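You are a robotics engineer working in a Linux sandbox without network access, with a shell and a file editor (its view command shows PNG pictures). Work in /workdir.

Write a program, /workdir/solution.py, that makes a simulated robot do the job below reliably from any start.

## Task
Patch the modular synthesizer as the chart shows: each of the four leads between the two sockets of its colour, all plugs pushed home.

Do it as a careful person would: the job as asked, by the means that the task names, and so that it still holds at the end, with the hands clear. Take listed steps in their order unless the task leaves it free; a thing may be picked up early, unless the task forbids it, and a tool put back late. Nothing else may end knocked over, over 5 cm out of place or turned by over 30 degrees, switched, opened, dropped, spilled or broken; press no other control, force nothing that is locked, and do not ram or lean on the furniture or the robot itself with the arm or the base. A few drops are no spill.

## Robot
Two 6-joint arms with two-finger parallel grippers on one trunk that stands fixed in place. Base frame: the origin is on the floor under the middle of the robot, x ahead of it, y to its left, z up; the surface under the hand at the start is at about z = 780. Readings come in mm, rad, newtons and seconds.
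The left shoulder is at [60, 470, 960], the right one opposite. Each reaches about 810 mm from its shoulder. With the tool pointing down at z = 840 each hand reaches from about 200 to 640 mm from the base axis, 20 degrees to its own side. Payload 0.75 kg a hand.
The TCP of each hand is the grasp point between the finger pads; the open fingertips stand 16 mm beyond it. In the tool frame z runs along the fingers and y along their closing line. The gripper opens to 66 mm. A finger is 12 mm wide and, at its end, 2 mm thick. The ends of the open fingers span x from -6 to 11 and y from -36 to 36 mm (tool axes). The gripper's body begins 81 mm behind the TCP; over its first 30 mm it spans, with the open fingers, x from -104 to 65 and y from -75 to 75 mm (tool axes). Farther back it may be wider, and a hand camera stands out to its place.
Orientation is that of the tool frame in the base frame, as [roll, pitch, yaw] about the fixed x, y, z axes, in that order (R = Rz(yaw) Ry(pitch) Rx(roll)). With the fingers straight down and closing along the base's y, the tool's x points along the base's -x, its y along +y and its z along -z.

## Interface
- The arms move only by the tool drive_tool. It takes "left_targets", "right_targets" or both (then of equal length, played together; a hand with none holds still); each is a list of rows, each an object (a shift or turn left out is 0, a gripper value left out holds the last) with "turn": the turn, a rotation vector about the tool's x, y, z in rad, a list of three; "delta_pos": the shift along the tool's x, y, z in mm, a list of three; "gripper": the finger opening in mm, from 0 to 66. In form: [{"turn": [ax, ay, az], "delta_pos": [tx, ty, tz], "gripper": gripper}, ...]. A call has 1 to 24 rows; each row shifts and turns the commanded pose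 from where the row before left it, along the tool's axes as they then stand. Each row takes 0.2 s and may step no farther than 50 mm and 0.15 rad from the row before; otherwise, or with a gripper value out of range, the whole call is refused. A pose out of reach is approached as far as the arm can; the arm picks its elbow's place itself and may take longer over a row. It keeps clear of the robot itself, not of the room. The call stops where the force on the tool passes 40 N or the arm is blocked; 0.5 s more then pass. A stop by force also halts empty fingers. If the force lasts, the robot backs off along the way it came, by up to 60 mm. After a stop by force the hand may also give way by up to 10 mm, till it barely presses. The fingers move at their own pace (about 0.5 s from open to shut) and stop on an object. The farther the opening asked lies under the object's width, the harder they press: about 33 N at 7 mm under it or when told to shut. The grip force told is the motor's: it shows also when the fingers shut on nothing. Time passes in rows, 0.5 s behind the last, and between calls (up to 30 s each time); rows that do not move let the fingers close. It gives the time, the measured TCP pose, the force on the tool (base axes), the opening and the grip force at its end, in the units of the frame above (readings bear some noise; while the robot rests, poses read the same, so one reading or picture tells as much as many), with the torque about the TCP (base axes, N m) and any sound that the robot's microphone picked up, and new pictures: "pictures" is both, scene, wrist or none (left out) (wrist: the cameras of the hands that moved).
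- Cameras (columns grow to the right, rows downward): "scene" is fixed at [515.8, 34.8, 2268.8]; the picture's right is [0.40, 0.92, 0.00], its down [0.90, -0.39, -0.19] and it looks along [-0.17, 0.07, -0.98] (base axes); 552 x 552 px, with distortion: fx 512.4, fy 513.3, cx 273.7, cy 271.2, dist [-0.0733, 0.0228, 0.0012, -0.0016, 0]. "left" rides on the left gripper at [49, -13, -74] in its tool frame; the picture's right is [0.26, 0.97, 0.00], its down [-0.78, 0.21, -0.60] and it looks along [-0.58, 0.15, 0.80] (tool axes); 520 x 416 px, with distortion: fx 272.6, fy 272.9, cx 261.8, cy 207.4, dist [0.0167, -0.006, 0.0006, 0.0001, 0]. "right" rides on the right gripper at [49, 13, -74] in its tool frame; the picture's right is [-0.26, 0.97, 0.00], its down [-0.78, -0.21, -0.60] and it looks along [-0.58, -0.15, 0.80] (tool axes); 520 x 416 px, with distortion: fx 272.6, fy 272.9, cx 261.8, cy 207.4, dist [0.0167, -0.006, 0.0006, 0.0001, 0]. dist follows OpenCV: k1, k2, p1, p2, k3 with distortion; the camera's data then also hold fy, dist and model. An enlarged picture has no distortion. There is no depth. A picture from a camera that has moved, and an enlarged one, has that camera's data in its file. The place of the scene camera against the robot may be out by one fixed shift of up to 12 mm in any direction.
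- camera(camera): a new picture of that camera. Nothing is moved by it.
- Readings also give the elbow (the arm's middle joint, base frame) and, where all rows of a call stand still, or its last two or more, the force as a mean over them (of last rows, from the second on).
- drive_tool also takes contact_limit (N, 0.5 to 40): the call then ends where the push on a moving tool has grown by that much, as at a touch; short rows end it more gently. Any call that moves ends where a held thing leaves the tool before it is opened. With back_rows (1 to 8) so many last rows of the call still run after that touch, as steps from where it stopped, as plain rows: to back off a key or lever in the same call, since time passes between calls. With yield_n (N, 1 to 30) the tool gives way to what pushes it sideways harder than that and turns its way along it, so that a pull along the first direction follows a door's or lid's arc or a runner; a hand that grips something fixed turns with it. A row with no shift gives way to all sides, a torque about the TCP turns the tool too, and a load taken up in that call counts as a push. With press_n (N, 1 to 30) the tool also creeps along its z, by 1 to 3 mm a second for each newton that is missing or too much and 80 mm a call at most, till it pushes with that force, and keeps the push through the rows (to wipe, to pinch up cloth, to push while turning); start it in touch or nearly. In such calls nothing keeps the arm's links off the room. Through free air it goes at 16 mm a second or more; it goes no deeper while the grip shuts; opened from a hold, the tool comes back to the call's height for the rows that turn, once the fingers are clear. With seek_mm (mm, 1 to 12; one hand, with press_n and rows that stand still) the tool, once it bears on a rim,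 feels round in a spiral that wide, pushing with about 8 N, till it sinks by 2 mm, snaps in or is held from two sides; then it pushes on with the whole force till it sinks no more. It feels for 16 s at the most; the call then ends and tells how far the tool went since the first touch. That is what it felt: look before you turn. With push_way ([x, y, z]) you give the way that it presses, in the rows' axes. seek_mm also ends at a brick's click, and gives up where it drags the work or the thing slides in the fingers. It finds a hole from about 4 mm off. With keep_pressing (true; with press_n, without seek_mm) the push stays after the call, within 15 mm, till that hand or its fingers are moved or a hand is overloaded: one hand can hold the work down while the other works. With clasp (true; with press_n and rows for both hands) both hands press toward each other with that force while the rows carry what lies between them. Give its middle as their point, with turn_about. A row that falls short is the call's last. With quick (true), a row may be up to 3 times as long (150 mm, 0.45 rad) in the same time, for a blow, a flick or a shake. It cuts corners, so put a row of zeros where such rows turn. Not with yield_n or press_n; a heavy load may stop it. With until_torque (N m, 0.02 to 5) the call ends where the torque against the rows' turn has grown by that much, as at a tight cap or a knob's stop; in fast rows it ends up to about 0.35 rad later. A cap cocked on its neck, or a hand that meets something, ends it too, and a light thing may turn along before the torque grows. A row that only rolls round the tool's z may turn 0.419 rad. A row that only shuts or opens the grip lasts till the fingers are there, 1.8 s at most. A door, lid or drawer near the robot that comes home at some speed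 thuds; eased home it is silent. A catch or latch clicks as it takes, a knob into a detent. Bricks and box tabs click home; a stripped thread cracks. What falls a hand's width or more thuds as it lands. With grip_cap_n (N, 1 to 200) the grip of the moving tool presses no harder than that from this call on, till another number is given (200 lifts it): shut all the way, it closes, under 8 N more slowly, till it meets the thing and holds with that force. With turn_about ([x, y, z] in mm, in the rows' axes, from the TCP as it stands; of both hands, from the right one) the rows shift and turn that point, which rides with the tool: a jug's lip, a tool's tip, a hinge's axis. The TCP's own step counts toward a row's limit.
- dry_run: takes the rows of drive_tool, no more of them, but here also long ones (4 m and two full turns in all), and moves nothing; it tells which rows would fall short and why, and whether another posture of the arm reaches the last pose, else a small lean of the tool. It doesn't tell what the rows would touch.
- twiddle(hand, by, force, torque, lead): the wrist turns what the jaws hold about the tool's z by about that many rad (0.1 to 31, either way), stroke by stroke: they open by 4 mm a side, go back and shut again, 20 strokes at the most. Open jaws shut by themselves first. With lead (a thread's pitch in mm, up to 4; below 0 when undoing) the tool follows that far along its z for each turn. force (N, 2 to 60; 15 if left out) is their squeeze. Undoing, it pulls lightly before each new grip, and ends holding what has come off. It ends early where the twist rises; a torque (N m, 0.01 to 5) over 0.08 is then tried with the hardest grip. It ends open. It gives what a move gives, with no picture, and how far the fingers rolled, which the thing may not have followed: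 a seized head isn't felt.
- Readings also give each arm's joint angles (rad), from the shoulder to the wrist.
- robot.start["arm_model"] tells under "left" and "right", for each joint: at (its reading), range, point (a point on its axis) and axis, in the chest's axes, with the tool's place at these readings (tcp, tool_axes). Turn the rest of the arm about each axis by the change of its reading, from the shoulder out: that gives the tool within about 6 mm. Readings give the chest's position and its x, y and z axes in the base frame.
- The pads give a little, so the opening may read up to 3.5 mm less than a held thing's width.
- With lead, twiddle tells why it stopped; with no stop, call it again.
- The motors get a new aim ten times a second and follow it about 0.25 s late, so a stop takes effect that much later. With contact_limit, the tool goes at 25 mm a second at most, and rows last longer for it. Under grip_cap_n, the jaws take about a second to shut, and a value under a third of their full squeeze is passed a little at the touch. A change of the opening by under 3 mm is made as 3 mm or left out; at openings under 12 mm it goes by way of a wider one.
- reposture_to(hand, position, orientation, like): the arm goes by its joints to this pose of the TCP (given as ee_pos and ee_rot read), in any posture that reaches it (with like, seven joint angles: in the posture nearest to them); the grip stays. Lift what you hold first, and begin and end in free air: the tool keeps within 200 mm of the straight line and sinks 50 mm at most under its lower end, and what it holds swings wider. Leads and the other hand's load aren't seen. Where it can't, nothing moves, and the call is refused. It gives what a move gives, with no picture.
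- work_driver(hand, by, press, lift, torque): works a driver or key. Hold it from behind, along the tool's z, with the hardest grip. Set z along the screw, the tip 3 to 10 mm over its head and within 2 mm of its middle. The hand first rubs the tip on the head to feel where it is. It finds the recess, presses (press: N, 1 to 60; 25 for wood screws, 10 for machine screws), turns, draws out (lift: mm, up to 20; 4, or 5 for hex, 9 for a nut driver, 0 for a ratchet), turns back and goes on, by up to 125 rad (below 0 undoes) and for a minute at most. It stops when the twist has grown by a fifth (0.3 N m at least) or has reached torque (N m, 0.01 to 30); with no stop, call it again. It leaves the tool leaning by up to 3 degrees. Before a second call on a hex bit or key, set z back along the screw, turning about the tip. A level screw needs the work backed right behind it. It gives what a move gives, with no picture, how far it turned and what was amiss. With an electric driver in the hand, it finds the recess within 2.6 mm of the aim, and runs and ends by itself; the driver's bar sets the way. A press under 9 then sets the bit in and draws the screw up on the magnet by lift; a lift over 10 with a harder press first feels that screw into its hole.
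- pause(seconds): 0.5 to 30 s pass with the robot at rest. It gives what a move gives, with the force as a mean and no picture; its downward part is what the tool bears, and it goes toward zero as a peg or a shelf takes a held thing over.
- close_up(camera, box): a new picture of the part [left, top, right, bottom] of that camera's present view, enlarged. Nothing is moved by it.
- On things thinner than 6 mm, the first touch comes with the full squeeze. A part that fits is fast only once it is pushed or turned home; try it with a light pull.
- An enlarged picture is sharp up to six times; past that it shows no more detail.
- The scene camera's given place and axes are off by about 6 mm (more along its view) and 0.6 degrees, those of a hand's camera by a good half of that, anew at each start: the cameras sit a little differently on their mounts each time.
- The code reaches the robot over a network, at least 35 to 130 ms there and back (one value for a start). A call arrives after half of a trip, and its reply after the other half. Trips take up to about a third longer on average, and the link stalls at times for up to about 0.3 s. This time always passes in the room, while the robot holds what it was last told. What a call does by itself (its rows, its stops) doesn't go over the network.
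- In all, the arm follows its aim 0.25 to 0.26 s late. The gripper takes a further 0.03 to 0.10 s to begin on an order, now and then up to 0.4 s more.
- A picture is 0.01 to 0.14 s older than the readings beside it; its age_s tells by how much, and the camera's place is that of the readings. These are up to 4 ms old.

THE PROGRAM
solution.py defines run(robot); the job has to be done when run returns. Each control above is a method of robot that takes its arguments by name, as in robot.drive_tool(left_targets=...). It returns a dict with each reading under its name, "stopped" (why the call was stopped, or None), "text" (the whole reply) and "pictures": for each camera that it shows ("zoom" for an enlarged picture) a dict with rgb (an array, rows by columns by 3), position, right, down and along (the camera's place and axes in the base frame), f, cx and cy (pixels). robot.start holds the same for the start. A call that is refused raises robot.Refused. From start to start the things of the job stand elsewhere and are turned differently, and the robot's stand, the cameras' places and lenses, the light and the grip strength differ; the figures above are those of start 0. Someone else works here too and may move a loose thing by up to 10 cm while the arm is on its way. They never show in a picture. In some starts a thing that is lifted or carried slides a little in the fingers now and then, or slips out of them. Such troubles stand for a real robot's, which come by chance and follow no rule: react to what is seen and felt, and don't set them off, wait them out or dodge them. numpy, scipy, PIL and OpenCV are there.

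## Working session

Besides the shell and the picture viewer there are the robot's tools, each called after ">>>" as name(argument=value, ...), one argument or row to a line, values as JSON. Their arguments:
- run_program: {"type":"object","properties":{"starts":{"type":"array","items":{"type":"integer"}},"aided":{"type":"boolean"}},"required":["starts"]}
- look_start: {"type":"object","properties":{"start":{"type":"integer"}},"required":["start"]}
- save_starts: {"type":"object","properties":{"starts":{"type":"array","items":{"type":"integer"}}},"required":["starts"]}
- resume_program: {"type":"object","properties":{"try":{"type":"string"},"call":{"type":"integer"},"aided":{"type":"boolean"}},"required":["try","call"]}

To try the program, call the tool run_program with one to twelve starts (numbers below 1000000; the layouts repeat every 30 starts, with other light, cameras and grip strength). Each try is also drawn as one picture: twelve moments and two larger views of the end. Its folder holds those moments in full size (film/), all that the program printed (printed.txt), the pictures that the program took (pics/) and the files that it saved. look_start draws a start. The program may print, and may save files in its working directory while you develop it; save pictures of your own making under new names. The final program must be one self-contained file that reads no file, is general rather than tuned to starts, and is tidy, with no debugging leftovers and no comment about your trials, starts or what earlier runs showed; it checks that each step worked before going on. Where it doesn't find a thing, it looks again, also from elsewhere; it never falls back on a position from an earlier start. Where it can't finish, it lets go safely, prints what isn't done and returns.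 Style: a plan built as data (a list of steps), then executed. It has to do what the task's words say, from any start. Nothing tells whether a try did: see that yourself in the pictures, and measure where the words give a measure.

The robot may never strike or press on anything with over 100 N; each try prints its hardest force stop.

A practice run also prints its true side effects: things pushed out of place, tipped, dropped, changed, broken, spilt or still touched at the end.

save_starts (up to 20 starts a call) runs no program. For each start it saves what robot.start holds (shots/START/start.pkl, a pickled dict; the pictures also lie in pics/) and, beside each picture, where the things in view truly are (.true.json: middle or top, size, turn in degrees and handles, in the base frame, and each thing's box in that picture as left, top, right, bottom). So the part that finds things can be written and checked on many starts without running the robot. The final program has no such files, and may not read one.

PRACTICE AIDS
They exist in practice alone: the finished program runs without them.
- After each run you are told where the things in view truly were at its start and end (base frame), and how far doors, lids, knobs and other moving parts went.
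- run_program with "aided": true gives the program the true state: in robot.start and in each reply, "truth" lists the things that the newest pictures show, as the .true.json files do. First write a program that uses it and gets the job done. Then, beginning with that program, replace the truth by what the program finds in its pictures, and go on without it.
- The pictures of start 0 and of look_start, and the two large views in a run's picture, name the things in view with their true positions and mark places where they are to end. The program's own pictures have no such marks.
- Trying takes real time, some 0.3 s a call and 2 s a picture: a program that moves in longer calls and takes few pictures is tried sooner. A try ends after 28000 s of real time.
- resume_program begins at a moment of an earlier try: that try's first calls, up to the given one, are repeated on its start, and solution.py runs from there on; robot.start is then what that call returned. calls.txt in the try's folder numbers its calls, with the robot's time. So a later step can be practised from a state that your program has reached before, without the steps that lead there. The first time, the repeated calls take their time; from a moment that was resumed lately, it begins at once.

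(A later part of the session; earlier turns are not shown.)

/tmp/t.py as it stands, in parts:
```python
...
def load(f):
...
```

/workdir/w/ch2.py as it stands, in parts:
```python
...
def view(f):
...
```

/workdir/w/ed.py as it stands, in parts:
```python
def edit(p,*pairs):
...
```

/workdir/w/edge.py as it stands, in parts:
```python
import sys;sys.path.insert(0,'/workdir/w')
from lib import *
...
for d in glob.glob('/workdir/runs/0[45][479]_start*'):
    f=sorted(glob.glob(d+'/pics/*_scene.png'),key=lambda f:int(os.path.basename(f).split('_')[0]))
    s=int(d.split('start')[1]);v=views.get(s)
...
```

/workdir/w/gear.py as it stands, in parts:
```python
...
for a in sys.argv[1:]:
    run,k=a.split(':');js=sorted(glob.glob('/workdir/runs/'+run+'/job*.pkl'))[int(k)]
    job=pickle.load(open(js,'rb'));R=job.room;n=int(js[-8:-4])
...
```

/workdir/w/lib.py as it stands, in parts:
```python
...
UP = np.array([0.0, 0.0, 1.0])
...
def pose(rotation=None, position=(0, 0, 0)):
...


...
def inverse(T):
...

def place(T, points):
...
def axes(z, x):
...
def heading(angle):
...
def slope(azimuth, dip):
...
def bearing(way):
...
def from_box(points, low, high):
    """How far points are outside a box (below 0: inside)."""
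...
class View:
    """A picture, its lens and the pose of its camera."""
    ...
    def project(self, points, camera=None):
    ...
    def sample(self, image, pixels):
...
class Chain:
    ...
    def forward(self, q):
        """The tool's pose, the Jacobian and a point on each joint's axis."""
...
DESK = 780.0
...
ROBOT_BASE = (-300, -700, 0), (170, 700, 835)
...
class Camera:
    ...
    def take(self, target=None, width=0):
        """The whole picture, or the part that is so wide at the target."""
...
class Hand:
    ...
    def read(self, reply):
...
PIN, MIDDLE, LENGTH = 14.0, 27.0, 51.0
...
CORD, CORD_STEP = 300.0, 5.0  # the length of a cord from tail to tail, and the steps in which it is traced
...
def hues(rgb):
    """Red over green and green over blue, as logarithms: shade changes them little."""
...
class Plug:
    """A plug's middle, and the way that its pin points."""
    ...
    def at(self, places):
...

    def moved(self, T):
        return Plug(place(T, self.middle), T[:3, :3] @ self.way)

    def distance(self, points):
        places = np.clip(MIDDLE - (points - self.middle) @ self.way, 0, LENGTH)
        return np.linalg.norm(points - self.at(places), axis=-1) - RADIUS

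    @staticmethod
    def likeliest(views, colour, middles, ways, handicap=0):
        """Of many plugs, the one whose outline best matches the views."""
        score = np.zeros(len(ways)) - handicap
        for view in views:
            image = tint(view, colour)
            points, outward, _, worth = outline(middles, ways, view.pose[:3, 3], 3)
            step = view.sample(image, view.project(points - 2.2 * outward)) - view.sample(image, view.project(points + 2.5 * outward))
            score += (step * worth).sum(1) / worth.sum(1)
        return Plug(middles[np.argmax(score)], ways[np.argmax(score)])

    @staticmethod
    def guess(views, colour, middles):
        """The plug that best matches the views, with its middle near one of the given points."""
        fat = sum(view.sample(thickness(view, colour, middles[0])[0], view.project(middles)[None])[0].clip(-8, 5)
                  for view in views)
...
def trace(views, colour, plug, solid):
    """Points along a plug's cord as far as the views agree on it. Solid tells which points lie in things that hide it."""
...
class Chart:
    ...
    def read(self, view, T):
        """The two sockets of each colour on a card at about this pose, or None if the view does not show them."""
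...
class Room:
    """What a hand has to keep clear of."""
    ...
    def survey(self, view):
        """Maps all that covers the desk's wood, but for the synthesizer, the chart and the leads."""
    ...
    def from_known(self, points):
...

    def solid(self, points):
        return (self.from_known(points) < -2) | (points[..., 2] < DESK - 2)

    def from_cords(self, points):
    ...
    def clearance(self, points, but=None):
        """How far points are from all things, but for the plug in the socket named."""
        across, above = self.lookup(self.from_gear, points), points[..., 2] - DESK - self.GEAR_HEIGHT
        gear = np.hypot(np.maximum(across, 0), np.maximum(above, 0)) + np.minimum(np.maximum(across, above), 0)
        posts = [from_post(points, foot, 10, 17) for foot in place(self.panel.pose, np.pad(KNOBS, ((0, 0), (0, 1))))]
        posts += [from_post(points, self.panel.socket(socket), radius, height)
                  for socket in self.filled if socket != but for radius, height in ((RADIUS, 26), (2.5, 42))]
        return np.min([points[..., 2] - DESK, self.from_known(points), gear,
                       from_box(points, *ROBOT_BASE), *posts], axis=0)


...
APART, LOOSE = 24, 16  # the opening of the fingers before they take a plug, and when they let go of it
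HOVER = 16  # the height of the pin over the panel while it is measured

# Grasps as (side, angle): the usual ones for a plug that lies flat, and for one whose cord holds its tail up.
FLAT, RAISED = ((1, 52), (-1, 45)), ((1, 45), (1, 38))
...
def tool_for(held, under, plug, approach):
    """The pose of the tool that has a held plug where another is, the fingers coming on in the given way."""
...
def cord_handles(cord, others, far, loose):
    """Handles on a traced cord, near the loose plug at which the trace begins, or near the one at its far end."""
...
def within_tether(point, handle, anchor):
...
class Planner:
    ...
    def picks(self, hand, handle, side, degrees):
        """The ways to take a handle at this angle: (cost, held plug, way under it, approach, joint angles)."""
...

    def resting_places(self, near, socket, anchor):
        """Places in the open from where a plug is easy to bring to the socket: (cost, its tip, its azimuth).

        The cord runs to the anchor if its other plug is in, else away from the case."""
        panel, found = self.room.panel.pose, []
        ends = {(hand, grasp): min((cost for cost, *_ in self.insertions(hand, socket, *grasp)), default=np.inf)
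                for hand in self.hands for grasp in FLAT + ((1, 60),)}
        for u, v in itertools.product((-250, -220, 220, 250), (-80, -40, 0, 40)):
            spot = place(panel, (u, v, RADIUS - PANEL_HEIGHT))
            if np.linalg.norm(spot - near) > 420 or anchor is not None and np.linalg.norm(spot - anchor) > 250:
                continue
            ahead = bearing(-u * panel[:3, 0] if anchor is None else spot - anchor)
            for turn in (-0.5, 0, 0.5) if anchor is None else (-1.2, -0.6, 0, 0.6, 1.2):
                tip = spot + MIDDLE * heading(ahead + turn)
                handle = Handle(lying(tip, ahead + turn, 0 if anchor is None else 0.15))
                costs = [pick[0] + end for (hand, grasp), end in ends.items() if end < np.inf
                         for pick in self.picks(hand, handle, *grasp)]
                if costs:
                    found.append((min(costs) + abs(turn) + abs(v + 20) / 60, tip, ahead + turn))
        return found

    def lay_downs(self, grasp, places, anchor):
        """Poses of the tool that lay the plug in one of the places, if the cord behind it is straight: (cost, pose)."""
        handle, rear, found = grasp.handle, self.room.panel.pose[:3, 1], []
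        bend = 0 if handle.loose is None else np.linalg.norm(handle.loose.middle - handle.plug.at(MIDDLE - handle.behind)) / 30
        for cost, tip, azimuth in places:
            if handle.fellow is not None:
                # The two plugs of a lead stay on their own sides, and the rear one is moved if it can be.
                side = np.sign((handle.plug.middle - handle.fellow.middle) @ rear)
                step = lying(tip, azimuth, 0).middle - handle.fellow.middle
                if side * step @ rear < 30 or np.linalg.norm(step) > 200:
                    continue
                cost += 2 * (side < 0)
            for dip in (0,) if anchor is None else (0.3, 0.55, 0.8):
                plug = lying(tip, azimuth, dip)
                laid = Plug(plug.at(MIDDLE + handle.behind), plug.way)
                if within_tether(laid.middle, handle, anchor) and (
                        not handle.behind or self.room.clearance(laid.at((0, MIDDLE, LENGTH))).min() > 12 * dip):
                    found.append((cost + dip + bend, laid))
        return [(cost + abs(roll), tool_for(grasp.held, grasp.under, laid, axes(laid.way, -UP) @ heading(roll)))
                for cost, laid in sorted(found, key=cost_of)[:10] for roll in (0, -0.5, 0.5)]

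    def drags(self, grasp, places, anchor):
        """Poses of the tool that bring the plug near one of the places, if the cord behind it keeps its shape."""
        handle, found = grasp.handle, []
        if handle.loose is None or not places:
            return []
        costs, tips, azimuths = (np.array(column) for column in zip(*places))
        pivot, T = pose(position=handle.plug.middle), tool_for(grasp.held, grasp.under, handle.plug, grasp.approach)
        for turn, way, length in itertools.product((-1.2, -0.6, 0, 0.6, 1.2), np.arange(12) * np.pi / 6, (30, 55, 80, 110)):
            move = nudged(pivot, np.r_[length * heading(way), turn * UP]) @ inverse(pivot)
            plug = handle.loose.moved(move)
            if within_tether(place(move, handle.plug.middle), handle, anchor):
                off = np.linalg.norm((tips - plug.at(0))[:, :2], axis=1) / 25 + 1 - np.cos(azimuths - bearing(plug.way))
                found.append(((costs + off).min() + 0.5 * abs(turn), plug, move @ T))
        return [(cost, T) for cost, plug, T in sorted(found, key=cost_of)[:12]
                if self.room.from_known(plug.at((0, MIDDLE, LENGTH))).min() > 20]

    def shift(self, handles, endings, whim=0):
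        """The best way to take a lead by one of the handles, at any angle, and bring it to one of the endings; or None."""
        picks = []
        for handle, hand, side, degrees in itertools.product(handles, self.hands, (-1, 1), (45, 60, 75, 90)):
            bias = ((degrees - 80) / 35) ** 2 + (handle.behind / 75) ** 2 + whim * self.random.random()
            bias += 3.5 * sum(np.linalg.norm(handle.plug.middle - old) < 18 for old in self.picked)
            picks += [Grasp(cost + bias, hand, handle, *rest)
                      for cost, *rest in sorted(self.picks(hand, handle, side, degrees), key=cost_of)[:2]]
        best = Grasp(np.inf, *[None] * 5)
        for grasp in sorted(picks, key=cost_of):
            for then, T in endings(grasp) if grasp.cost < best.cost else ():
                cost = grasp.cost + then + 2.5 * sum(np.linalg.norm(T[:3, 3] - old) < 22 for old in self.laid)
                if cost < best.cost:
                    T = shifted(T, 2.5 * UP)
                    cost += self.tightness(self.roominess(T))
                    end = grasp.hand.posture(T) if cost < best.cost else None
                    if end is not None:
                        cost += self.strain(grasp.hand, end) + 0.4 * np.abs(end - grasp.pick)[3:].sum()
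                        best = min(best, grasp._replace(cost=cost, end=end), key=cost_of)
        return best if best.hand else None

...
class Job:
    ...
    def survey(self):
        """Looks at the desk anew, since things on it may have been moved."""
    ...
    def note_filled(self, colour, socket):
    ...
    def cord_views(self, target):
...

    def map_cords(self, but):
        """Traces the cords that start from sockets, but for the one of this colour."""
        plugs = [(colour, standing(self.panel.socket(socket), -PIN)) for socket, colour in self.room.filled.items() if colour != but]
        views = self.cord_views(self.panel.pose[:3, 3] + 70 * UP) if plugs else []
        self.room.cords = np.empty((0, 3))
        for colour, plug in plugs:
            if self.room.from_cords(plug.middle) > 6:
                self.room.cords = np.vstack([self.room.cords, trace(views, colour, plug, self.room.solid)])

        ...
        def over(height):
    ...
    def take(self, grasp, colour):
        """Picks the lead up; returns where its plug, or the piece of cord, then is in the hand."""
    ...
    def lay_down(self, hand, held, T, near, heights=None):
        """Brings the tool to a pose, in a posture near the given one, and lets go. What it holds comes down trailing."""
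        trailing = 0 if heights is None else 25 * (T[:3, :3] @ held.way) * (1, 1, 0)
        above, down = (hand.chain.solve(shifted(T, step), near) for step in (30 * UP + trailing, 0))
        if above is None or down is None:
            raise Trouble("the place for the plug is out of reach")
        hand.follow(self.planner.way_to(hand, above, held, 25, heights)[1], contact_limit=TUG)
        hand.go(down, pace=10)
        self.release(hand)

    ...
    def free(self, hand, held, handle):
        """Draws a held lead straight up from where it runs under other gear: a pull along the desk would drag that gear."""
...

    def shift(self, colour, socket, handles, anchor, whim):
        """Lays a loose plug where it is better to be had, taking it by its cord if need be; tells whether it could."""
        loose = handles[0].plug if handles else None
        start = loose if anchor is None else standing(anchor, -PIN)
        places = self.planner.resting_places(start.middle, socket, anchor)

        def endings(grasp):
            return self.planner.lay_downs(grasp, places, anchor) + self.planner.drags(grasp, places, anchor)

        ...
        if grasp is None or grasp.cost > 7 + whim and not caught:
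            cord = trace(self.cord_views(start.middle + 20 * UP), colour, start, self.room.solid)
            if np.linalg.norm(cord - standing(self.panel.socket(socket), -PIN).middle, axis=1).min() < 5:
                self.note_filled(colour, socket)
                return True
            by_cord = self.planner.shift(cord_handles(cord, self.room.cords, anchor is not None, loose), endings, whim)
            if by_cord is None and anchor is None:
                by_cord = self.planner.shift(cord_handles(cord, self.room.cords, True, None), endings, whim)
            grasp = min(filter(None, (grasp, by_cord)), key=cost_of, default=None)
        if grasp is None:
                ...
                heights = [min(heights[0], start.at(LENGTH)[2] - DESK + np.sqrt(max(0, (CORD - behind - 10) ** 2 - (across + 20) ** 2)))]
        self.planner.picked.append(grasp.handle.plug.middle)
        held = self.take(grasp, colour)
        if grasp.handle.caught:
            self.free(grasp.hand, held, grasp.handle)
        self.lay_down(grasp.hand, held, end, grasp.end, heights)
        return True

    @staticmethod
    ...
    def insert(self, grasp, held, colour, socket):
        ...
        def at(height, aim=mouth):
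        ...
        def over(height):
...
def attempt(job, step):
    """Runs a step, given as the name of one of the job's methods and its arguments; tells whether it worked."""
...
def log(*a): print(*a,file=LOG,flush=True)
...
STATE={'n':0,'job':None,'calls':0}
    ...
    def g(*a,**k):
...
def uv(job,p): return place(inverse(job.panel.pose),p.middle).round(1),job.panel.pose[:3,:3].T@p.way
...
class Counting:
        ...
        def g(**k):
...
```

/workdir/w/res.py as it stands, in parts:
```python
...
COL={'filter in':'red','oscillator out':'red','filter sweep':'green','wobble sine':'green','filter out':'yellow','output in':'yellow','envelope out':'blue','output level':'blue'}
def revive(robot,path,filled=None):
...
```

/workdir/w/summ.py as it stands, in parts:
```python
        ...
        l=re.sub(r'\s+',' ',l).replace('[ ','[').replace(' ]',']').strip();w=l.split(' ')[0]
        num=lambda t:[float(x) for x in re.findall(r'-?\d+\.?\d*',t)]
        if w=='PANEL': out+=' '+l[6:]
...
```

```bash
cd /tmp; cat > /workdir/w/near.py <<'E'
import sys;sys.path.insert(0,'/workdir/w')
from lib import *
import glob,json,os,re
R=Room(None,None)
def edge_of(view):
    a, b = hues(view.rgb)
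    brown, glare = (b - a > -0.1) & (b - 1.5 * a < 0.22), view.rgb[..., 0] > 251
    wood = brown & (glare | (a > 0.43 * np.median(a[brown & (a > 0.2) & (view.rgb[..., 0] > 100)])))
    x, y = np.meshgrid(R.XS, R.YS)
    bare = view.sample(wood.astype(np.float32), view.project(np.stack([x, y, np.full(x.shape, DESK)], -1))) > 0.5
    kernel = cv2.getStructuringElement(cv2.MORPH_ELLIPSE, (5, 5))
    o = cv2.morphologyEx(bare.astype(np.uint8), cv2.MORPH_OPEN, kernel, iterations=2)
    return np.median(R.XS[o[abs(R.YS)<450].argmax(1)])
for d in sorted(glob.glob('/workdir/runs/0[345]*_start*/log.txt')):
    L=open(d,errors='ignore').read().split('\n');d=os.path.dirname(d)
    if not any(l.startswith('PANEL') for l in L) or int(d.split('/')[-1][:3])<38: continue
    js=sorted(glob.glob(d+'/job*.pkl'))
    if not js: continue
    job=pickle.load(open(js[0],'rb'));P=job.panel.pose
    f=sorted(glob.glob(d+'/pics/*_scene.png'),key=lambda f:int(os.path.basename(f).split('_')[0]))[1]
    j=json.load(open(f[:-3]+'json'));j['rgb']=cv2.imread(f)[...,::-1];v=View(j);v.pose=job.scene.pose;e=edge_of(v)
    out=[];first=True;seen=set();pre=''
    for l in L:
        if l.startswith('STEP') and len(l.split())>4:
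            w=l.split();first=w[1] not in seen or (w[2],w[3])==cur
            if first: cur=(w[2],w[3])
            seen.add(w[1])
        if l.startswith(' SHIFT c'): pre='s'
        if l.startswith(' FOUND') and not first:
            n=[float(x) for x in re.findall(r'-?\d+\.?\d*',l)];p=Plug(n[:3],n[3:6]).moved(P)
            out.append(pre+'%d'%(p.at((0,LENGTH))[:,0].min()-e));pre=''
    print(d.split('/')[-1],'centre',int(P[0,3]-e),'yaw',int(np.degrees(bearing(P[:3,1]))),*out)
E
python /workdir/w/near.py
```

```text
038_start12 centre 128 yaw -3 202 245 75 s94 148 180 148 180 148 180 148 180 148 180 148 180 148 180 148 180 148 180
038_start13 centre 137 yaw 0 62 s61 s48 s44 64 s84 84 s89 114 94 s27 s110 98 s106 s108 s74 s21 s21 s21 s21 s77 77 s50
038_start15 centre 148 yaw 0 52 s92 s29 s41 s153 s96
038_start16 centre 115 yaw -8 81 60 s142 s58
038_start17 centre 154 yaw 3 84 136 73 s73 73 s74 s203 75 s61 s1
038_start18 centre 113 yaw -6 94 96 182 145 182 145 182 145 145 182 123 s89 182 145 182 145 182 145 182 145 182 145 182 145 182 145 182 145 182 145 182 145 182 145 182 145 182 145 182 145 182 145 182 145
038_start19 centre 187 yaw -3 40 110 s190 136 190 134 s143 s200 s151 s117 s191 s198 s159 138 s141
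038_start8 centre 171 yaw -3 108 85 141 s110 s100 s86 s130 s181 181 s173
039_start12 centre 128 yaw -3 79 94 152 s118
039_start13 centre 137 yaw 0 63 88 141 s78
039_start17 centre 154 yaw 3 86 87 122 s217
039_start18 centre 109 yaw -6 87 92 s39 s76
039_start19 centre 187 yaw -3 -2 114 171 s181
039_start35 centre 172 yaw 9 100 114 s189 175
039_start39 centre 122 yaw 0 79 92 s98 s123
039_start44 centre 182 yaw -3 s80 s155 s164
045_start134 centre 171 yaw -3 28 96 s153 s219
045_start159 centre 148 yaw 0 s96 s108 s115 s141 s132 s132 s132 s131 s161 134 s133 s131
045_start38 centre 169 yaw -3 100 81 143 s144
045_start44 centre 190 yaw -3 41 123 s182 158
045_start47 centre 155 yaw 3 78 82 125 s216
045_start64 centre 176 yaw -6 97 122 195 s147
045_start67 centre 143 yaw 3 70 76 s72 s72
045_start99 centre 142 yaw 0 98 s110 s119 s164 s102
047_start109 centre 188 yaw -3 42 111 173 157
047_start122 centre 170 yaw 6 84 125 107 153
047_start137 centre 154 yaw 3 72 86 122 s138
047_start155 centre 191 yaw 9 117 s105 s203 199
047_start159 centre 148 yaw 0 102 106 142 s123
047_start34 centre 233 yaw -6 s212 179 s243 s163
047_start37 centre 143 yaw 3 66 77 s109 125
047_start38 centre 169 yaw -3 98 82 138 s192 191 191 191 192 192 229 191 191 229
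047_start69 centre 121 yaw 0 76 82 s106 s100
047_start78 centre 111 yaw -6 85 88 111 s54
049_start20 centre 132 yaw -3 63 39 104 137
049_start21 centre 134 yaw -15 83 s159 66 s56
049_start22 centre 138 yaw 0 48 65 s97 s125
049_start23 centre 157 yaw 6 85 70 132 164
049_start24 centre 161 yaw -6 74 84 138 s109
049_start25 centre 180 yaw -3 91 87 144 162
049_start26 centre 122 yaw 0 74 88 s111 137
049_start27 centre 120 yaw 3 56 101 s124 112
049_start28 centre 151 yaw 0 59 91 150 s112
049_start29 centre 145 yaw 6 65 89 137 s87
049_start68 centre 169 yaw -3 96 81 144 s221 s203
049_start77 centre 159 yaw 3 85 92 114 128 s211
050_start20 centre 132 yaw -3 63 s105 s131 s149
050_start25 centre 180 yaw -3 87 s230 s112 s165 s84 s124
050_start26 centre 122 yaw 0 72 s86 s95 s7 25 s116 s124 s110 s81
051_start20 centre 132 yaw -3 63
051_start21 centre 134 yaw -15 79
051_start23 centre 157 yaw 6 85
051_start24 centre 161 yaw -6 75
051_start25 centre 180 yaw -3 88
051_start26 centre 122 yaw 0 74
052_start24 centre 161 yaw -6 73
052_start25 centre 180 yaw -3 88
053_start24 centre 161 yaw -6 74
053_start25 centre 180 yaw -3 87 110
053_start26 centre 122 yaw 0 70
055_start220 centre 118 yaw 0
```

```bash
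cd /workdir; python - <<'E'
import sys;sys.path.insert(0,'/workdir/w')
from ed import edit
edit('src/e_room.py',
("""    def solid(self, points):
        return (self.from_known(points) < -2) | (points[..., 2] < DESK - 2)
""","""    def from_desk(self, points):
        \"\"\"How far points are from the desk. In front of its edge there is some room below its top.\"\"\"
        ahead, above = self.edge - 8 - points[..., 0], points[..., 2] - DESK
        return np.minimum(np.maximum(ahead, above), above + 90)

    def solid(self, points):
        return (self.from_known(points) < -2) | (points[..., 2] < DESK - 2) & (points[..., 0] > self.edge + 12)
"""),
("""np.min([points[..., 2] - DESK, self.from_known(points), gear,
                       from_box(points, *ROBOT_BASE), *posts], axis=0)""",
"""np.min([self.from_desk(points), self.from_known(points), gear, from_box(points, *ROBOT_BASE), *posts], axis=0)"""))
edit('src/f_plan.py',
("""    def resting_places(self, near, socket, anchor):
""","""    def brink(self, plug):
        \"\"\"A cost for leaving a plug so near the desk's front edge that it may go over.\"\"\"
        return max(0, 90 + self.room.edge - plug.at((0, LENGTH))[:, 0].min()) ** 2 / 600

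    def resting_places(self, near, socket, anchor):
"""),
("found.append((min(costs) + abs(turn) + abs(v + 20) / 60, tip, ahead + turn))",
 "found.append((min(costs) + abs(turn) + abs(v + 20) / 60 + self.brink(handle.plug), tip, ahead + turn))"),
("found.append(((costs + off).min() + 0.5 * abs(turn), plug, move @ T))",
 "found.append(((costs + off).min() + 0.5 * abs(turn) + self.brink(plug), plug, move @ T))"))
edit('src/g_job.py',
("""    def map_cords(self, but):
""","""    def follow_cord(self, colour, plug):
        \"\"\"Points along a plug's cord. If it gets lost, as over the desk's edge, it is sought again from where it was last seen.\"\"\"
        views = self.cord_views(plug.middle + 20 * UP)
        cord = trace(views, colour, plug, self.room.solid)
        if len(cord) * CORD_STEP < CORD - 80:
            cord = trace(views + self.cord_views(cord[-1])[1:], colour, plug, self.room.solid)
        return cord

    def map_cords(self, but):
"""),
("cord = trace(self.cord_views(start.middle + 20 * UP), colour, start, self.room.solid)","cord = self.follow_cord(colour, start)"))
E
sh w/mk.sh
cat > solution.py <<'E'
import sys;sys.path.insert(0,'/workdir/w')
import lib
from res import *
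def test(robot):
    job=revive(robot.r,'/workdir/runs/055_start220/job.pkl',[s for s in COL if s!='output level'])
    STATE['dump']=1
    for k in range(2):
        if attempt(job,('patch','blue','output level')): break
        attempt(job,('recover',))
    print(job.heights)
lib._run=test
E
```

```text
(no output)
```

>>> resume_program(
  try="054_start220",
  call=633,
)

```text
start 220: the program ran to its end; ended at 1927 s after 240 calls; force stops 0; side effects: none; picture: runs/056_start220/film.png
truly, at the start (base frame, mm): red patch lead middle [374.0, 227.0, 783.0]; red patch plug middle [388.0, 129.0, 785.0], turned -138.0 degrees; red patch plug middle [429.0, 145.0, 785.0], turned -141.0 degrees; green patch lead middle [541.0, 214.0, 783.0]; green patch plug middle [487.0, 131.0, 785.0], turned 176.0 degrees; green patch plug middle [528.0, 116.0, 785.0], turned 171.0 degrees; yellow patch lead middle [356.0, -466.0, 783.0]; yellow patch plug middle [345.0, -368.0, 785.0], turned -178.0 degrees; yellow patch plug middle [388.0, -373.0, 785.0], turned -176.0 degrees; blue patch lead middle [490.0, -434.0, 783.0]; blue patch plug middle [495.0, -336.0, 785.0], turned 174.0 degrees; blue patch plug middle [537.0, -347.0, 785.0], turned -177.0 degrees; wobble knob middle [463.0, -10.0, 838.0], turned to -0.0 degrees (shut -135.0, open 135.0); output knob middle [457.0, -246.0, 838.0], turned to -0.0 degrees (shut -135.0, open 135.0); oscillator knob middle [461.0, -69.0, 838.0], turned to -0.0 degrees (shut -135.0, open 135.0); envelope knob middle [458.0, -187.0, 838.0], turned to -0.0 degrees (shut -135.0, open 135.0)
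truly, at the end (base frame, mm): red patch lead middle [435.0, -83.0, 914.0]; red patch plug middle [381.0, -81.0, 842.0], turned 85.0 degrees; red patch plug middle [408.0, -113.0, 842.0], turned 154.0 degrees; green patch lead middle [417.0, -58.0, 930.0]; green patch plug middle [411.0, 5.0, 842.0], turned 117.0 degrees; green patch plug middle [378.0, -112.0, 842.0], turned 155.0 degrees; yellow patch lead middle [428.0, -186.0, 928.0]; yellow patch plug middle [405.0, -231.0, 842.0], turned 59.0 degrees; yellow patch plug middle [392.0, -141.0, 842.0], turned -35.0 degrees; blue patch lead middle [328.0, -234.0, 789.0]; blue patch plug middle [306.0, -230.0, 632.0], turned -12.0 degrees; blue patch plug middle [378.0, -199.0, 842.0], turned -3.0 degrees; output knob middle [457.0, -246.0, 838.0], turned to -0.0 degrees (shut -135.0, open 135.0); envelope knob middle [458.0, -187.0, 838.0], turned to -0.0 degrees (shut -135.0, open 135.0); modular synthesizer middle [420.0, -127.0, 806.0], turned -92.0 degrees; filter knob middle [460.0, -128.0, 838.0], turned to -0.0 degrees (shut -135.0, open 135.0)
truly, parts that move: wobble knob turns from -135 (shut) to 135 (open) degrees: -0 at the start, -0 to -0 on the way, -0 at the end; output knob turns from -135 (shut) to 135 (open) degrees: -0 at the start, -0 to -0 on the way, -0 at the end; oscillator knob turns from -135 (shut) to 135 (open) degrees: -0 at the start, -0 to -0 on the way, -0 at the end; envelope knob turns from -135 (shut) to 135 (open) degrees: -0 at the start, -0 to -0 on the way, -0 at the end; filter knob turns from -135 (shut) to 135 (open) degrees: -0 at the start, -0 to -0 on the way, -0 at the end; spare channel fader slides from 0 (shut) to 72 (open) mm: 0 at the start, 0 to 0 on the way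, 0 at the end; guitar channel fader slides from 0 (shut) to 72 (open) mm: 0 at the start, 0 to 0 on the way, 0 at the end; keys channel fader slides from 0 (shut) to 72 (open) mm: 0 at the start, 0 to 0 on the way, 0 at the end
patch blue output level: the blue lead is not in the fingers
patch blue output level: the blue plug cannot be taken as it lies
{'filter in': 0, 'oscillator out': 0, 'filter sweep': 0, 'wobble sine': 0, 'filter out': 0, 'output in': 0, 'envelope out': 0}
```

```bash
cd /workdir; cp w/tidy_054.py solution.py; grep -a -v -E "locate|  fit " runs/056_start220/log.txt | cut -c1-150 | head -70; ls runs/056_start220/fits/*.tr
```

```text
STEP blue output level call 3
SURVEY 1
  trace 1 red 69
  trace 2 green 69
  trace 3 yellow 68
  mapped 206
 NO GRASP
  trace 4 blue 60
 CORD 295.0 [ 106. -115. -147.]
 SHIFT c6 b149 R B75 to [ 153.9 -103.4    8.8] [ 0.65  0.7  -0.3 ]
   edge F1 miss [ 0.25 -0.06  1.24] z 787.6 rot [-5.74  2.37  1.81] F [-0.9 -1.2  0.9]  
 TROUBLE the blue lead is not in the fingers ['take2', 'take']
  out [-24.  37.  41.] 0.0
STEP blue output level call 44
SURVEY 2
  trace 5 red 69
  trace 6 green 68
  trace 7 yellow 68
  mapped 205
 NO GRASP
  trace 8 blue 58
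 CORD 285.0 [ 107. -116. -154.]
 SHIFT c11 b164 R A45 to [ 144.2 -113.9   13.3] [ 0.65  0.7  -0.3 ]
   edge F1 miss [-0.37 -1.43  0.9 ] z 787.2 rot [-0.3   6.97 -4.71] F [0.2 0.1 1.9]  
   edge F1 miss [-1.38 -0.63 -1.02] z 785.3 rot [-7.33  4.65  0.72] F [-0.6 -0.8  0.8]  
   edge F1 miss [-0.34 -1.19 -1.08] z 785.2 rot [-1.44  5.22 -5.84] F [ 1.1  1.3 -1.8]  
   edge F1 miss [0.98 0.65 1.12] z 787.4 rot [ 3.38 -5.7  -1.51] F [ 1.1  1.8 -2.2]  
  lifted F [ 0.7 -0.6 -3. ] rise 34.9
  took [ 7.88 -0.    9.18] [ 0.71 -0.    0.71] planned [7.7 0.  8.4] open 2.0
SURVEY 3
  trace 9 red 70
  trace 10 green 68
  trace 11 yellow 69
  mapped 207
 NO GRASP
  trace 12 blue 61
 CORD 300.0 [  90. -116. -165.]
 SHIFT c8 b164 R B60 to [ 132.  -103.4   55.7] [ 0.55  0.65 -0.52]
   edge F1 miss [-0.58 -0.56  0.06] z 789.3 rot [-3.7   1.59  3.41] F [-1.1  0.9  1.4]  
  lifted F [ 0.5  0.6 -2.2] rise 35.6
  took [-0.72 -0.    6.55] [-0.86 -0.    0.51] planned [-1.81  0.    6.65] open 1.7
SURVEY 4
  trace 13 red 70
  trace 14 green 68
  trace 15 yellow 68
  mapped 206
 NO GRASP
  trace 16 blue 41
  trace 17 blue 41
 CORD 200.0 [ 118. -109.  -80.]
 SHIFT c12 b164 R B45 to [ 119.2 -118.4   13.3] [ 0.62  0.73 -0.3 ]
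   edge F1 miss [-0.37 -0.52  0.78] z 784.1 rot [-3.07  3.55 -3.1 ] F [0.1 0.5 0.9]  
  lifted F [ 0.4 -0.5 -1.7] rise 36.1
  took [-0.69  0.    8.77] [-0.7   0.    0.71] planned [-2.2  0.   8.4] open 1.7
SURVEY 5
  trace 18 red 69
  trace 19 green 68
  trace 20 yellow 69
  mapped 206
 NO GRASP
  trace 21 blue 57
 CORD 280.0 [  85. -116. -148.]
 SHIFT c15 b164 R A60 to [169.2 -92.9  13.3] [ 0.5   0.82 -0.3 ]
   edge F1 miss [ 0.81 -0.14  0.57] z 791.4 rot [-2.98  0.78  0.58] F [-1.9 -1.2  1.4]  
  lifted F [ 1.   0.5 -2.4] rise 35.9
  took [7.71 0.   6.72] [0.87 0.   0.5 ] planned [7.31 0.   6.65] open 1.7
SURVEY 6
  trace 22 red 69
  trace 23 green 68
  trace 24 yellow 68
runs/056_start220/fits/001.tr
runs/056_start220/fits/002.tr
runs/056_start220/fits/003.tr
runs/056_start220/fits/004.tr
runs/056_start220/fits/005.tr
runs/056_start220/fits/006.tr
runs/056_start220/fits/007.tr
runs/056_start220/fits/008.tr
runs/056_start220/fits/009.tr
runs/056_start220/fits/010.tr
runs/056_start220/fits/011.tr
runs/056_start220/fits/012.tr
runs/056_start220/fits/013.tr
runs/056_start220/fits/014.tr
runs/056_start220/fits/015.tr
runs/056_start220/fits/016.tr
runs/056_start220/fits/017.tr
runs/056_start220/fits/018.tr
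runs/056_start220/fits/019.tr
runs/056_start220/fits/020.tr
runs/056_start220/fits/021.tr
runs/056_start220/fits/022.tr
runs/056_start220/fits/023.tr
runs/056_start220/fits/024.tr
```

```bash
cd /workdir; python - <<'E'
import sys;sys.path.insert(0,'/workdir/w')
from ed import edit
edit('src/f_plan.py',
(("    def brink(self, plug):","    def resting_places"),'''    def brink(self, *plugs):
        """A cost for letting go of a lead so near the desk's front edge that it may go over."""
        return max(0, 90 + self.room.edge - min(plug.at((0, LENGTH))[:, 0].min() for plug in plugs)) ** 2 / 600

'''),
(" + self.brink(handle.plug), tip,",", tip,"),
("found.append((cost + dip + bend, laid))","found.append((cost + dip + bend + self.brink(plug, laid), laid))"),
("""                found.append(((costs + off).min() + 0.5 * abs(turn) + self.brink(plug), plug, move @ T))
""","""                found.append(((costs + off).min() + 0.5 * abs(turn) + self.brink(plug, handle.plug.moved(move)), plug, move @ T))
"""),
("""    def shift(self, handles, endings, whim=0):
""",'''    def hoists(self, grasp, tail):
        """Poses of the tool that set a hanging plug down on the desk, as far from the other plug's tail as the cord allows."""
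        behind, found = grasp.handle.behind, []
        reach = np.sqrt(max(0, (CORD - behind) ** 2 - (DESK + behind + HOIST - tail[2]) ** 2))
        for azimuth in np.radians(range(0, 360, 15)):
            spot = (tail + reach * heading(azimuth)) * (1, 1, 0) + DESK * UP
            cost = max(0, 40 - self.room.clearance(spot + 40 * UP)) / 8 + np.linalg.norm(spot - grasp.handle.plug.middle) / 60
            laid = Plug(spot - 15 * heading(azimuth) + 0.7 * behind * UP, slope(azimuth, 0.9))
            found.append((cost + self.brink(laid), laid))
        return self.poses_for(grasp, found)

    def shift(self, handles, endings, whim=0):
'''),
("""        return [(cost + abs(roll), tool_for(grasp.held, grasp.under, laid, axes(laid.way, -UP) @ heading(roll)))
                for cost, laid in sorted(found, key=cost_of)[:10] for roll in (0, -0.5, 0.5)]
""","""        return self.poses_for(grasp, found)
"""),
("""    def lay_downs(self, grasp, places, anchor):
""",'''    @staticmethod
    def poses_for(grasp, options):
        """For the cheapest places of what the fingers hold, poses of the tool: (cost, pose)."""
        return [(cost + abs(roll), tool_for(grasp.held, grasp.under, laid, axes(laid.way, -UP) @ heading(roll)))
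                for cost, laid in sorted(options, key=cost_of)[:10] for roll in (0, -0.5, 0.5)]

    def lay_downs(self, grasp, places, anchor):
'''),
("""HOVER = 16  # the height of the pin over the panel while it is measured
""","""HOVER = 16  # the height of the pin over the panel while it is measured
HOIST = 15  # how high over the desk the middle of a hanging plug is lifted
"""))
edit('src/g_job.py',
("""    def shift(self, colour, socket, handles, anchor, whim):
""",'''    def carry(self, grasp, colour, heights):
        """Takes a lead, and lays it down where the grasp ends."""
        self.planner.picked.append(grasp.handle.plug.middle)
        end, held = grasp.hand.chain.forward(grasp.end)[0], self.take(grasp, colour)
        if grasp.handle.caught:
            self.free(grasp.hand, held, grasp.handle)
        self.lay_down(grasp.hand, held, end, grasp.end, heights)

    def hoist(self, colour, cord, whim):
        """Lifts a plug that hangs over the desk's edge back onto the desk; tells whether it could."""
        handles = cord_handles(cord, self.room.cords, True, None)
        grasp = self.planner.shift(handles, lambda grasp: self.planner.hoists(grasp, cord[0]), whim)
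        if grasp is not None:
            self.carry(grasp, colour, [grasp.handle.behind + HOIST])
        return grasp is not None

    def shift(self, colour, socket, handles, anchor, whim):
'''),
("""                self.note_filled(colour, socket)
                return True
""","""                self.note_filled(colour, socket)
                return True
            if anchor is not None and cord[-1, 2] < DESK - 15:
                return self.hoist(colour, cord, whim)
"""),
("""        self.planner.picked.append(grasp.handle.plug.middle)
        held = self.take(grasp, colour)
        if grasp.handle.caught:
            self.free(grasp.hand, held, grasp.handle)
        self.lay_down(grasp.hand, held, end, grasp.end, heights)
        return True
""","""        self.carry(grasp, colour, heights)
        return True
"""))
E
sh w/mk.sh; cat > w/hoist.py <<'E'
import sys;sys.path.insert(0,'/workdir/w')
from lib import *
import time
for n in (4,8,12,21):
    job,views,colour,start=pickle.load(open('/workdir/runs/056_start220/fits/%03d.tr'%n,'rb'))
    P=job.planner;P.picked=[];P.laid=[]
    cord=trace(views,colour,start,job.room.solid);I=inverse(job.panel.pose)
    hs=cord_handles(cord,job.room.cords,True,None)
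    print('edge',job.room.edge,'v',job.room.edge-job.panel.pose[0,3])
    for h in hs:
        c=sorted((p[0],hand.side[0],s,d) for hand in job.hands for s in (-1,1) for d in (30,45,60,75,90) for p in P.picks(hand,h,s,d))
        print(h.behind,place(I,h.plug.middle).round(),h.plug.way,[('%.1f'%x[0],*x[1:]) for x in c[:3]])
    t=time.time();g=P.shift(hs,lambda g:P.hoists(g,cord[0]))
    if g: print('%.0fs cost %.1f b%d'%(time.time()-t,g.cost,g.handle.behind),g.hand.side,g.held.way,*uv(job,g.held.moved(g.hand.chain.forward(g.end)[0])),g.pick,g.end)
E
cd /tmp; python /workdir/w/hoist.py; cd /workdir; python w/mont.py /tmp/a.png 1 1 runs/056_start220/fits/00[48].png runs/056_start220/fits/016.png; grep -a -c . runs/056_start220/calls.txt; grep -a -E "SHIFT|CORD|TROUBLE" runs/056_start220/log.txt | tail -12
```

```text
edge 300.0 v -118.0
164.0 [ 154. -106.  -24.] [-0.31  0.08 -0.95] [('-1.0', 'r', 1, 60), ('-1.0', 'r', 1, 60), ('-1.0', 'r', 1, 60)]
149.0 [ 150. -110.  -37.] [-0.05  0.51 -0.86] [('-0.7', 'r', 1, 45), ('-0.4', 'r', -1, 45), ('-0.4', 'r', -1, 45)]
134.0 [ 142. -109.  -50.] [ 0.1   0.32 -0.94] []
119.0 [ 139. -107.  -64.] [ 0.06  0.27 -0.96] []
104.0 [ 134. -108.  -79.] [-0.11  0.29 -0.95] []
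89.0 [ 130. -109.  -93.] [-0.05  0.33 -0.94] []
74.0 [ 124. -110. -106.] [-0.05  0.45 -0.89] []
59.0 [ 117. -111. -120.] [-0.12  0.38 -0.92] []
44.0 [ 112. -113. -134.] [-0.14  0.35 -0.92] []
22s cost 6.7 b149 right [-0.97  0.    0.26] [188.2 -40.   56.8] [ 0.62 -0.   -0.78] [ 1.08  0.51  2.06 -0.67  1.16 -0.26] [0.07 0.08 2.21 0.87 0.93 1.17]
edge 300.0 v -118.0
164.0 [ 149. -105.  -40.] [-0.36 -0.01 -0.93] [('-1.0', 'r', 1, 45), ('-1.0', 'r', 1, 60), ('-0.8', 'r', 1, 60)]
149.0 [ 149. -108.  -54.] [-0.04  0.2  -0.98] []
134.0 [ 143. -107.  -68.] [ 0.02  0.47 -0.88] []
119.0 [ 135. -108.  -81.] [-0.15  0.43 -0.89] []
104.0 [ 130. -111.  -95.] [-0.13  0.34 -0.93] []
89.0 [ 124. -112. -108.] [-0.04  0.49 -0.87] []
74.0 [ 118. -113. -122.] [-0.07  0.31 -0.95] []
59.0 [ 114. -114. -136.] [-0.13  0.28 -0.95] []
20s cost 11.3 b164 right [0.71 0.   0.71] [158.6 -40.   67.3] [ 0.62  0.   -0.78] [ 0.92  0.26  2.3  -0.69  0.67  1.83] [ 0.62 -0.02  2.17 -0.21  0.68 -0.34]
edge 300.0 v -118.0
164.0 [ 130. -111.  -35.] [-0.02 -0.28 -0.96] [('-1.0', 'r', 1, 60), ('-0.9', 'r', 1, 45), ('-0.9', 'r', 1, 30)]
149.0 [ 132. -111.  -49.] [ 0.18  0.   -0.98] []
134.0 [ 129. -107.  -63.] [ 0.06  0.36 -0.93] []
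119.0 [ 122. -107.  -77.] [ 0.02  0.41 -0.91] []
104.0 [ 117. -108.  -91.] [-0.19  0.33 -0.92] []
89.0 [ 112. -110. -104.] [-0.02  0.37 -0.93] []
74.0 [ 106. -110. -118.] [-0.06  0.37 -0.93] []
59.0 [ 101. -112. -132.] [-0.11  0.28 -0.95] []
44.0 [  97. -114. -146.] [-0.11  0.34 -0.93] []
22s cost 10.3 b164 right [0.87 0.   0.5 ] [158.6 -40.   67.3] [ 0.62  0.   -0.78] [ 0.31  0.26  2.53  1.67  0.66 -2.62] [ 0.33  0.06  2.08  0.5   0.89 -1.45]
edge 300.0 v -118.0
164.0 [ 124. -110.  -38.] [ 0.03 -0.24 -0.97] [('-0.9', 'r', 1, 45), ('-0.9', 'r', 1, 30), ('-0.8', 'r', 1, 30)]
149.0 [ 125. -109.  -52.] [ 0.12  0.2  -0.97] []
134.0 [ 119. -107.  -66.] [-0.02  0.41 -0.91] []
119.0 [ 114. -109.  -80.] [-0.09  0.29 -0.95] []
104.0 [ 110. -111.  -94.] [-0.11  0.32 -0.94] []
89.0 [ 104. -112. -108.] [-0.11  0.38 -0.92] []
74.0 [  98. -114. -121.] [-0.14  0.38 -0.91] []
59.0 [  92. -116. -135.] [-0.12  0.41 -0.9 ] []
19s cost 10.9 b164 right [0.87 0.   0.5 ] [158.6 -40.   67.3] [ 0.62  0.   -0.78] [ 0.3   0.3   2.53  1.74  0.71 -2.76] [ 0.33  0.06  2.08  0.5   0.89 -1.45]
873
 CORD 295.0 [ 106. -115. -147.]
 SHIFT c6 b149 R B75 to [ 153.9 -103.4    8.8] [ 0.65  0.7  -0.3 ]
 TROUBLE the blue lead is not in the fingers ['take2', 'take']
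 CORD 285.0 [ 107. -116. -154.]
 SHIFT c11 b164 R A45 to [ 144.2 -113.9   13.3] [ 0.65  0.7  -0.3 ]
 CORD 300.0 [  90. -116. -165.]
 SHIFT c8 b164 R B60 to [ 132.  -103.4   55.7] [ 0.55  0.65 -0.52]
 CORD 200.0 [ 118. -109.  -80.]
 SHIFT c12 b164 R B45 to [ 119.2 -118.4   13.3] [ 0.62  0.73 -0.3 ]
 CORD 280.0 [  85. -116. -148.]
 SHIFT c15 b164 R A60 to [169.2 -92.9  13.3] [ 0.5   0.82 -0.3 ]
 TROUBLE the blue plug cannot be taken as it lies ['patch', 'plug_in']
```

View /tmp/a.png

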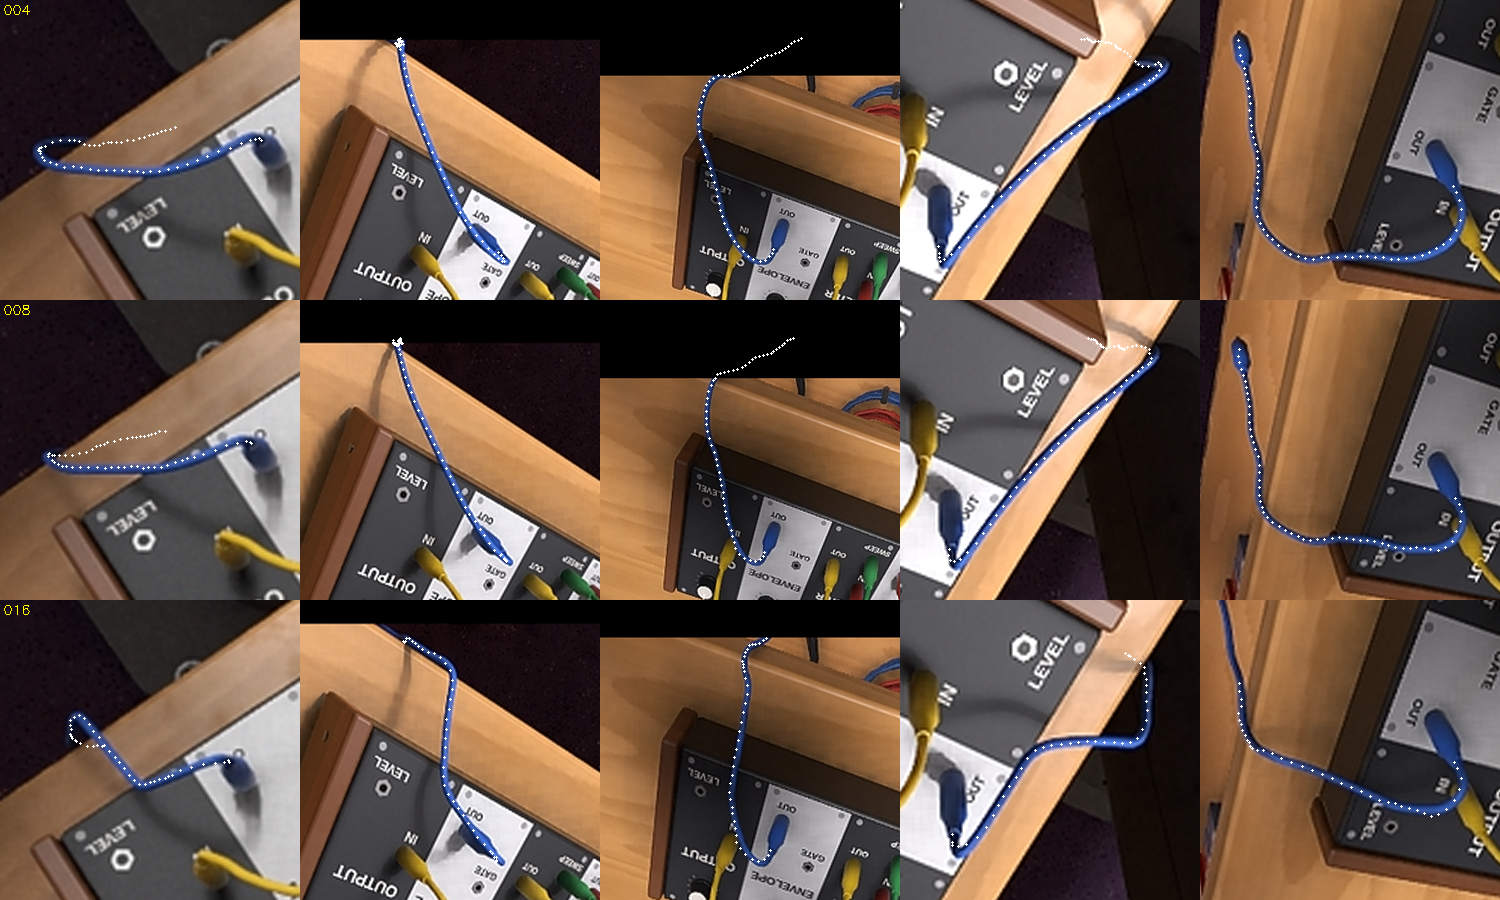

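```bash
cd /workdir; python - <<'E'
import sys;sys.path.insert(0,'/workdir/w')
from ed import edit
edit('src/f_plan.py',
(("    def brink(self, *plugs):","    def resting_places"),'''    def brink(self, *points):
        """A cost for leaving parts of a lead so near the desk's front edge that its plug may go over."""
        return max(0, 90 + self.room.edge - min(point[0] for point in points)) ** 2 / 600

'''),
("self.brink(plug, laid)","self.brink(tip, laid.middle)"),
("""            plug = handle.loose.moved(move)
            if within_tether(place(move, handle.plug.middle), handle, anchor):
""","""            plug, held = handle.loose.moved(move), place(move, handle.plug.middle)
            if within_tether(held, handle, anchor):
"""),
("self.brink(plug, handle.plug.moved(move))","self.brink(*plug.at((0, LENGTH)), held)"),
(("    def hoists(self, grasp, tail):","    def shift(self, handles"),'''    def hoists(self, grasp, tail):
        """Poses of the tool that set a hanging plug down on the desk, as far from the other plug's tail as the cord allows.

        The cord is held level, so that the plug hangs beyond the fingers."""
        behind, found = grasp.handle.behind, []
        reach = np.sqrt(max(0, (CORD - behind) ** 2 - (DESK + behind + HOIST - tail[2]) ** 2))
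        for azimuth in np.radians(range(0, 360, 15)):
            over, spot = (np.r_[(tail + (reach + more) * heading(azimuth))[:2], DESK] for more in (-TRAILING, 35))
            cost = max(0, 40 - self.room.clearance(spot + 40 * UP)) / 8 + np.linalg.norm(spot - grasp.handle.plug.middle) / 100
            found.append((cost + self.brink(spot - (50, 0, 0)), Plug(over + 0.7 * behind * UP, slope(azimuth, 0.2))))
        return self.poses_for(grasp, found)

'''),
("""HOIST = 15  # how high over the desk the middle of a hanging plug is lifted
""","""HOIST = 15  # how high over the desk the middle of a hanging plug is lifted
TRAILING = 25  # how far the hand draws back while it sets down a plug that it holds by the cord
"""))
edit('src/g_job.py',("else 25 * (T[:3, :3] @ held.way)","else TRAILING * (T[:3, :3] @ held.way)"))
E
sh w/mk.sh; cd /tmp; python /workdir/w/hoist.py | grep cost; cd /workdir
cat > solution.py <<'E'
import sys;sys.path.insert(0,'/workdir/w')
import lib
from res import *
def test(robot):
    job=revive(robot.r,'/workdir/runs/055_start220/job.pkl',[s for s in COL if s!='output level'])
    STATE['dump']=1
    job.survey();job.map_cords('blue');job.map_cords=lambda *a:None
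    Job.__getstate__=lambda s:{k:v for k,v in s.__dict__.items() if k not in('refused','map_cords','shift')}
    sh=job.shift;n=[0]
    def shift(*a):
        n[0]+=1
        if n[0]>4: raise SystemExit
        return sh(*a)
    job.shift=shift
    try:
        for k in range(2):
            if attempt(job,('patch','blue','output level')): break
            attempt(job,('recover',))
    except SystemExit: print('cap')
    print(job.heights)
lib._run=test
E
```

```text
21s cost 6.4 b149 right [-0.97  0.    0.26] [164.1  12.6  56.8] [ 0.85  0.49 -0.2 ] [ 1.08  0.51  2.06 -0.67  1.16 -0.26] [ 0.46  0.27  1.78 -0.01  1.08  1.59]
19s cost 8.4 b164 right [0.87 0.   0.5 ] [146.  -20.4  67.3] [ 0.95  0.25 -0.2 ] [ 1.04  0.26  2.47 -1.29  0.64  2.4 ] [ 0.8   0.13  2.07 -0.66  0.87 -0.35]
21s cost 8.3 b164 right [0.87 0.   0.5 ] [146.  -20.4  67.3] [ 0.95  0.25 -0.2 ] [ 0.31  0.26  2.53  1.67  0.66 -2.62] [ 0.68  0.29  1.75 -0.25  1.24 -0.98]
20s cost 8.8 b164 right [0.87 0.   0.5 ] [146.  -20.4  67.3] [ 0.95  0.25 -0.2 ] [ 0.3   0.3   2.53  1.74  0.71 -2.76] [ 0.68  0.29  1.75 -0.25  1.24 -0.98]
```

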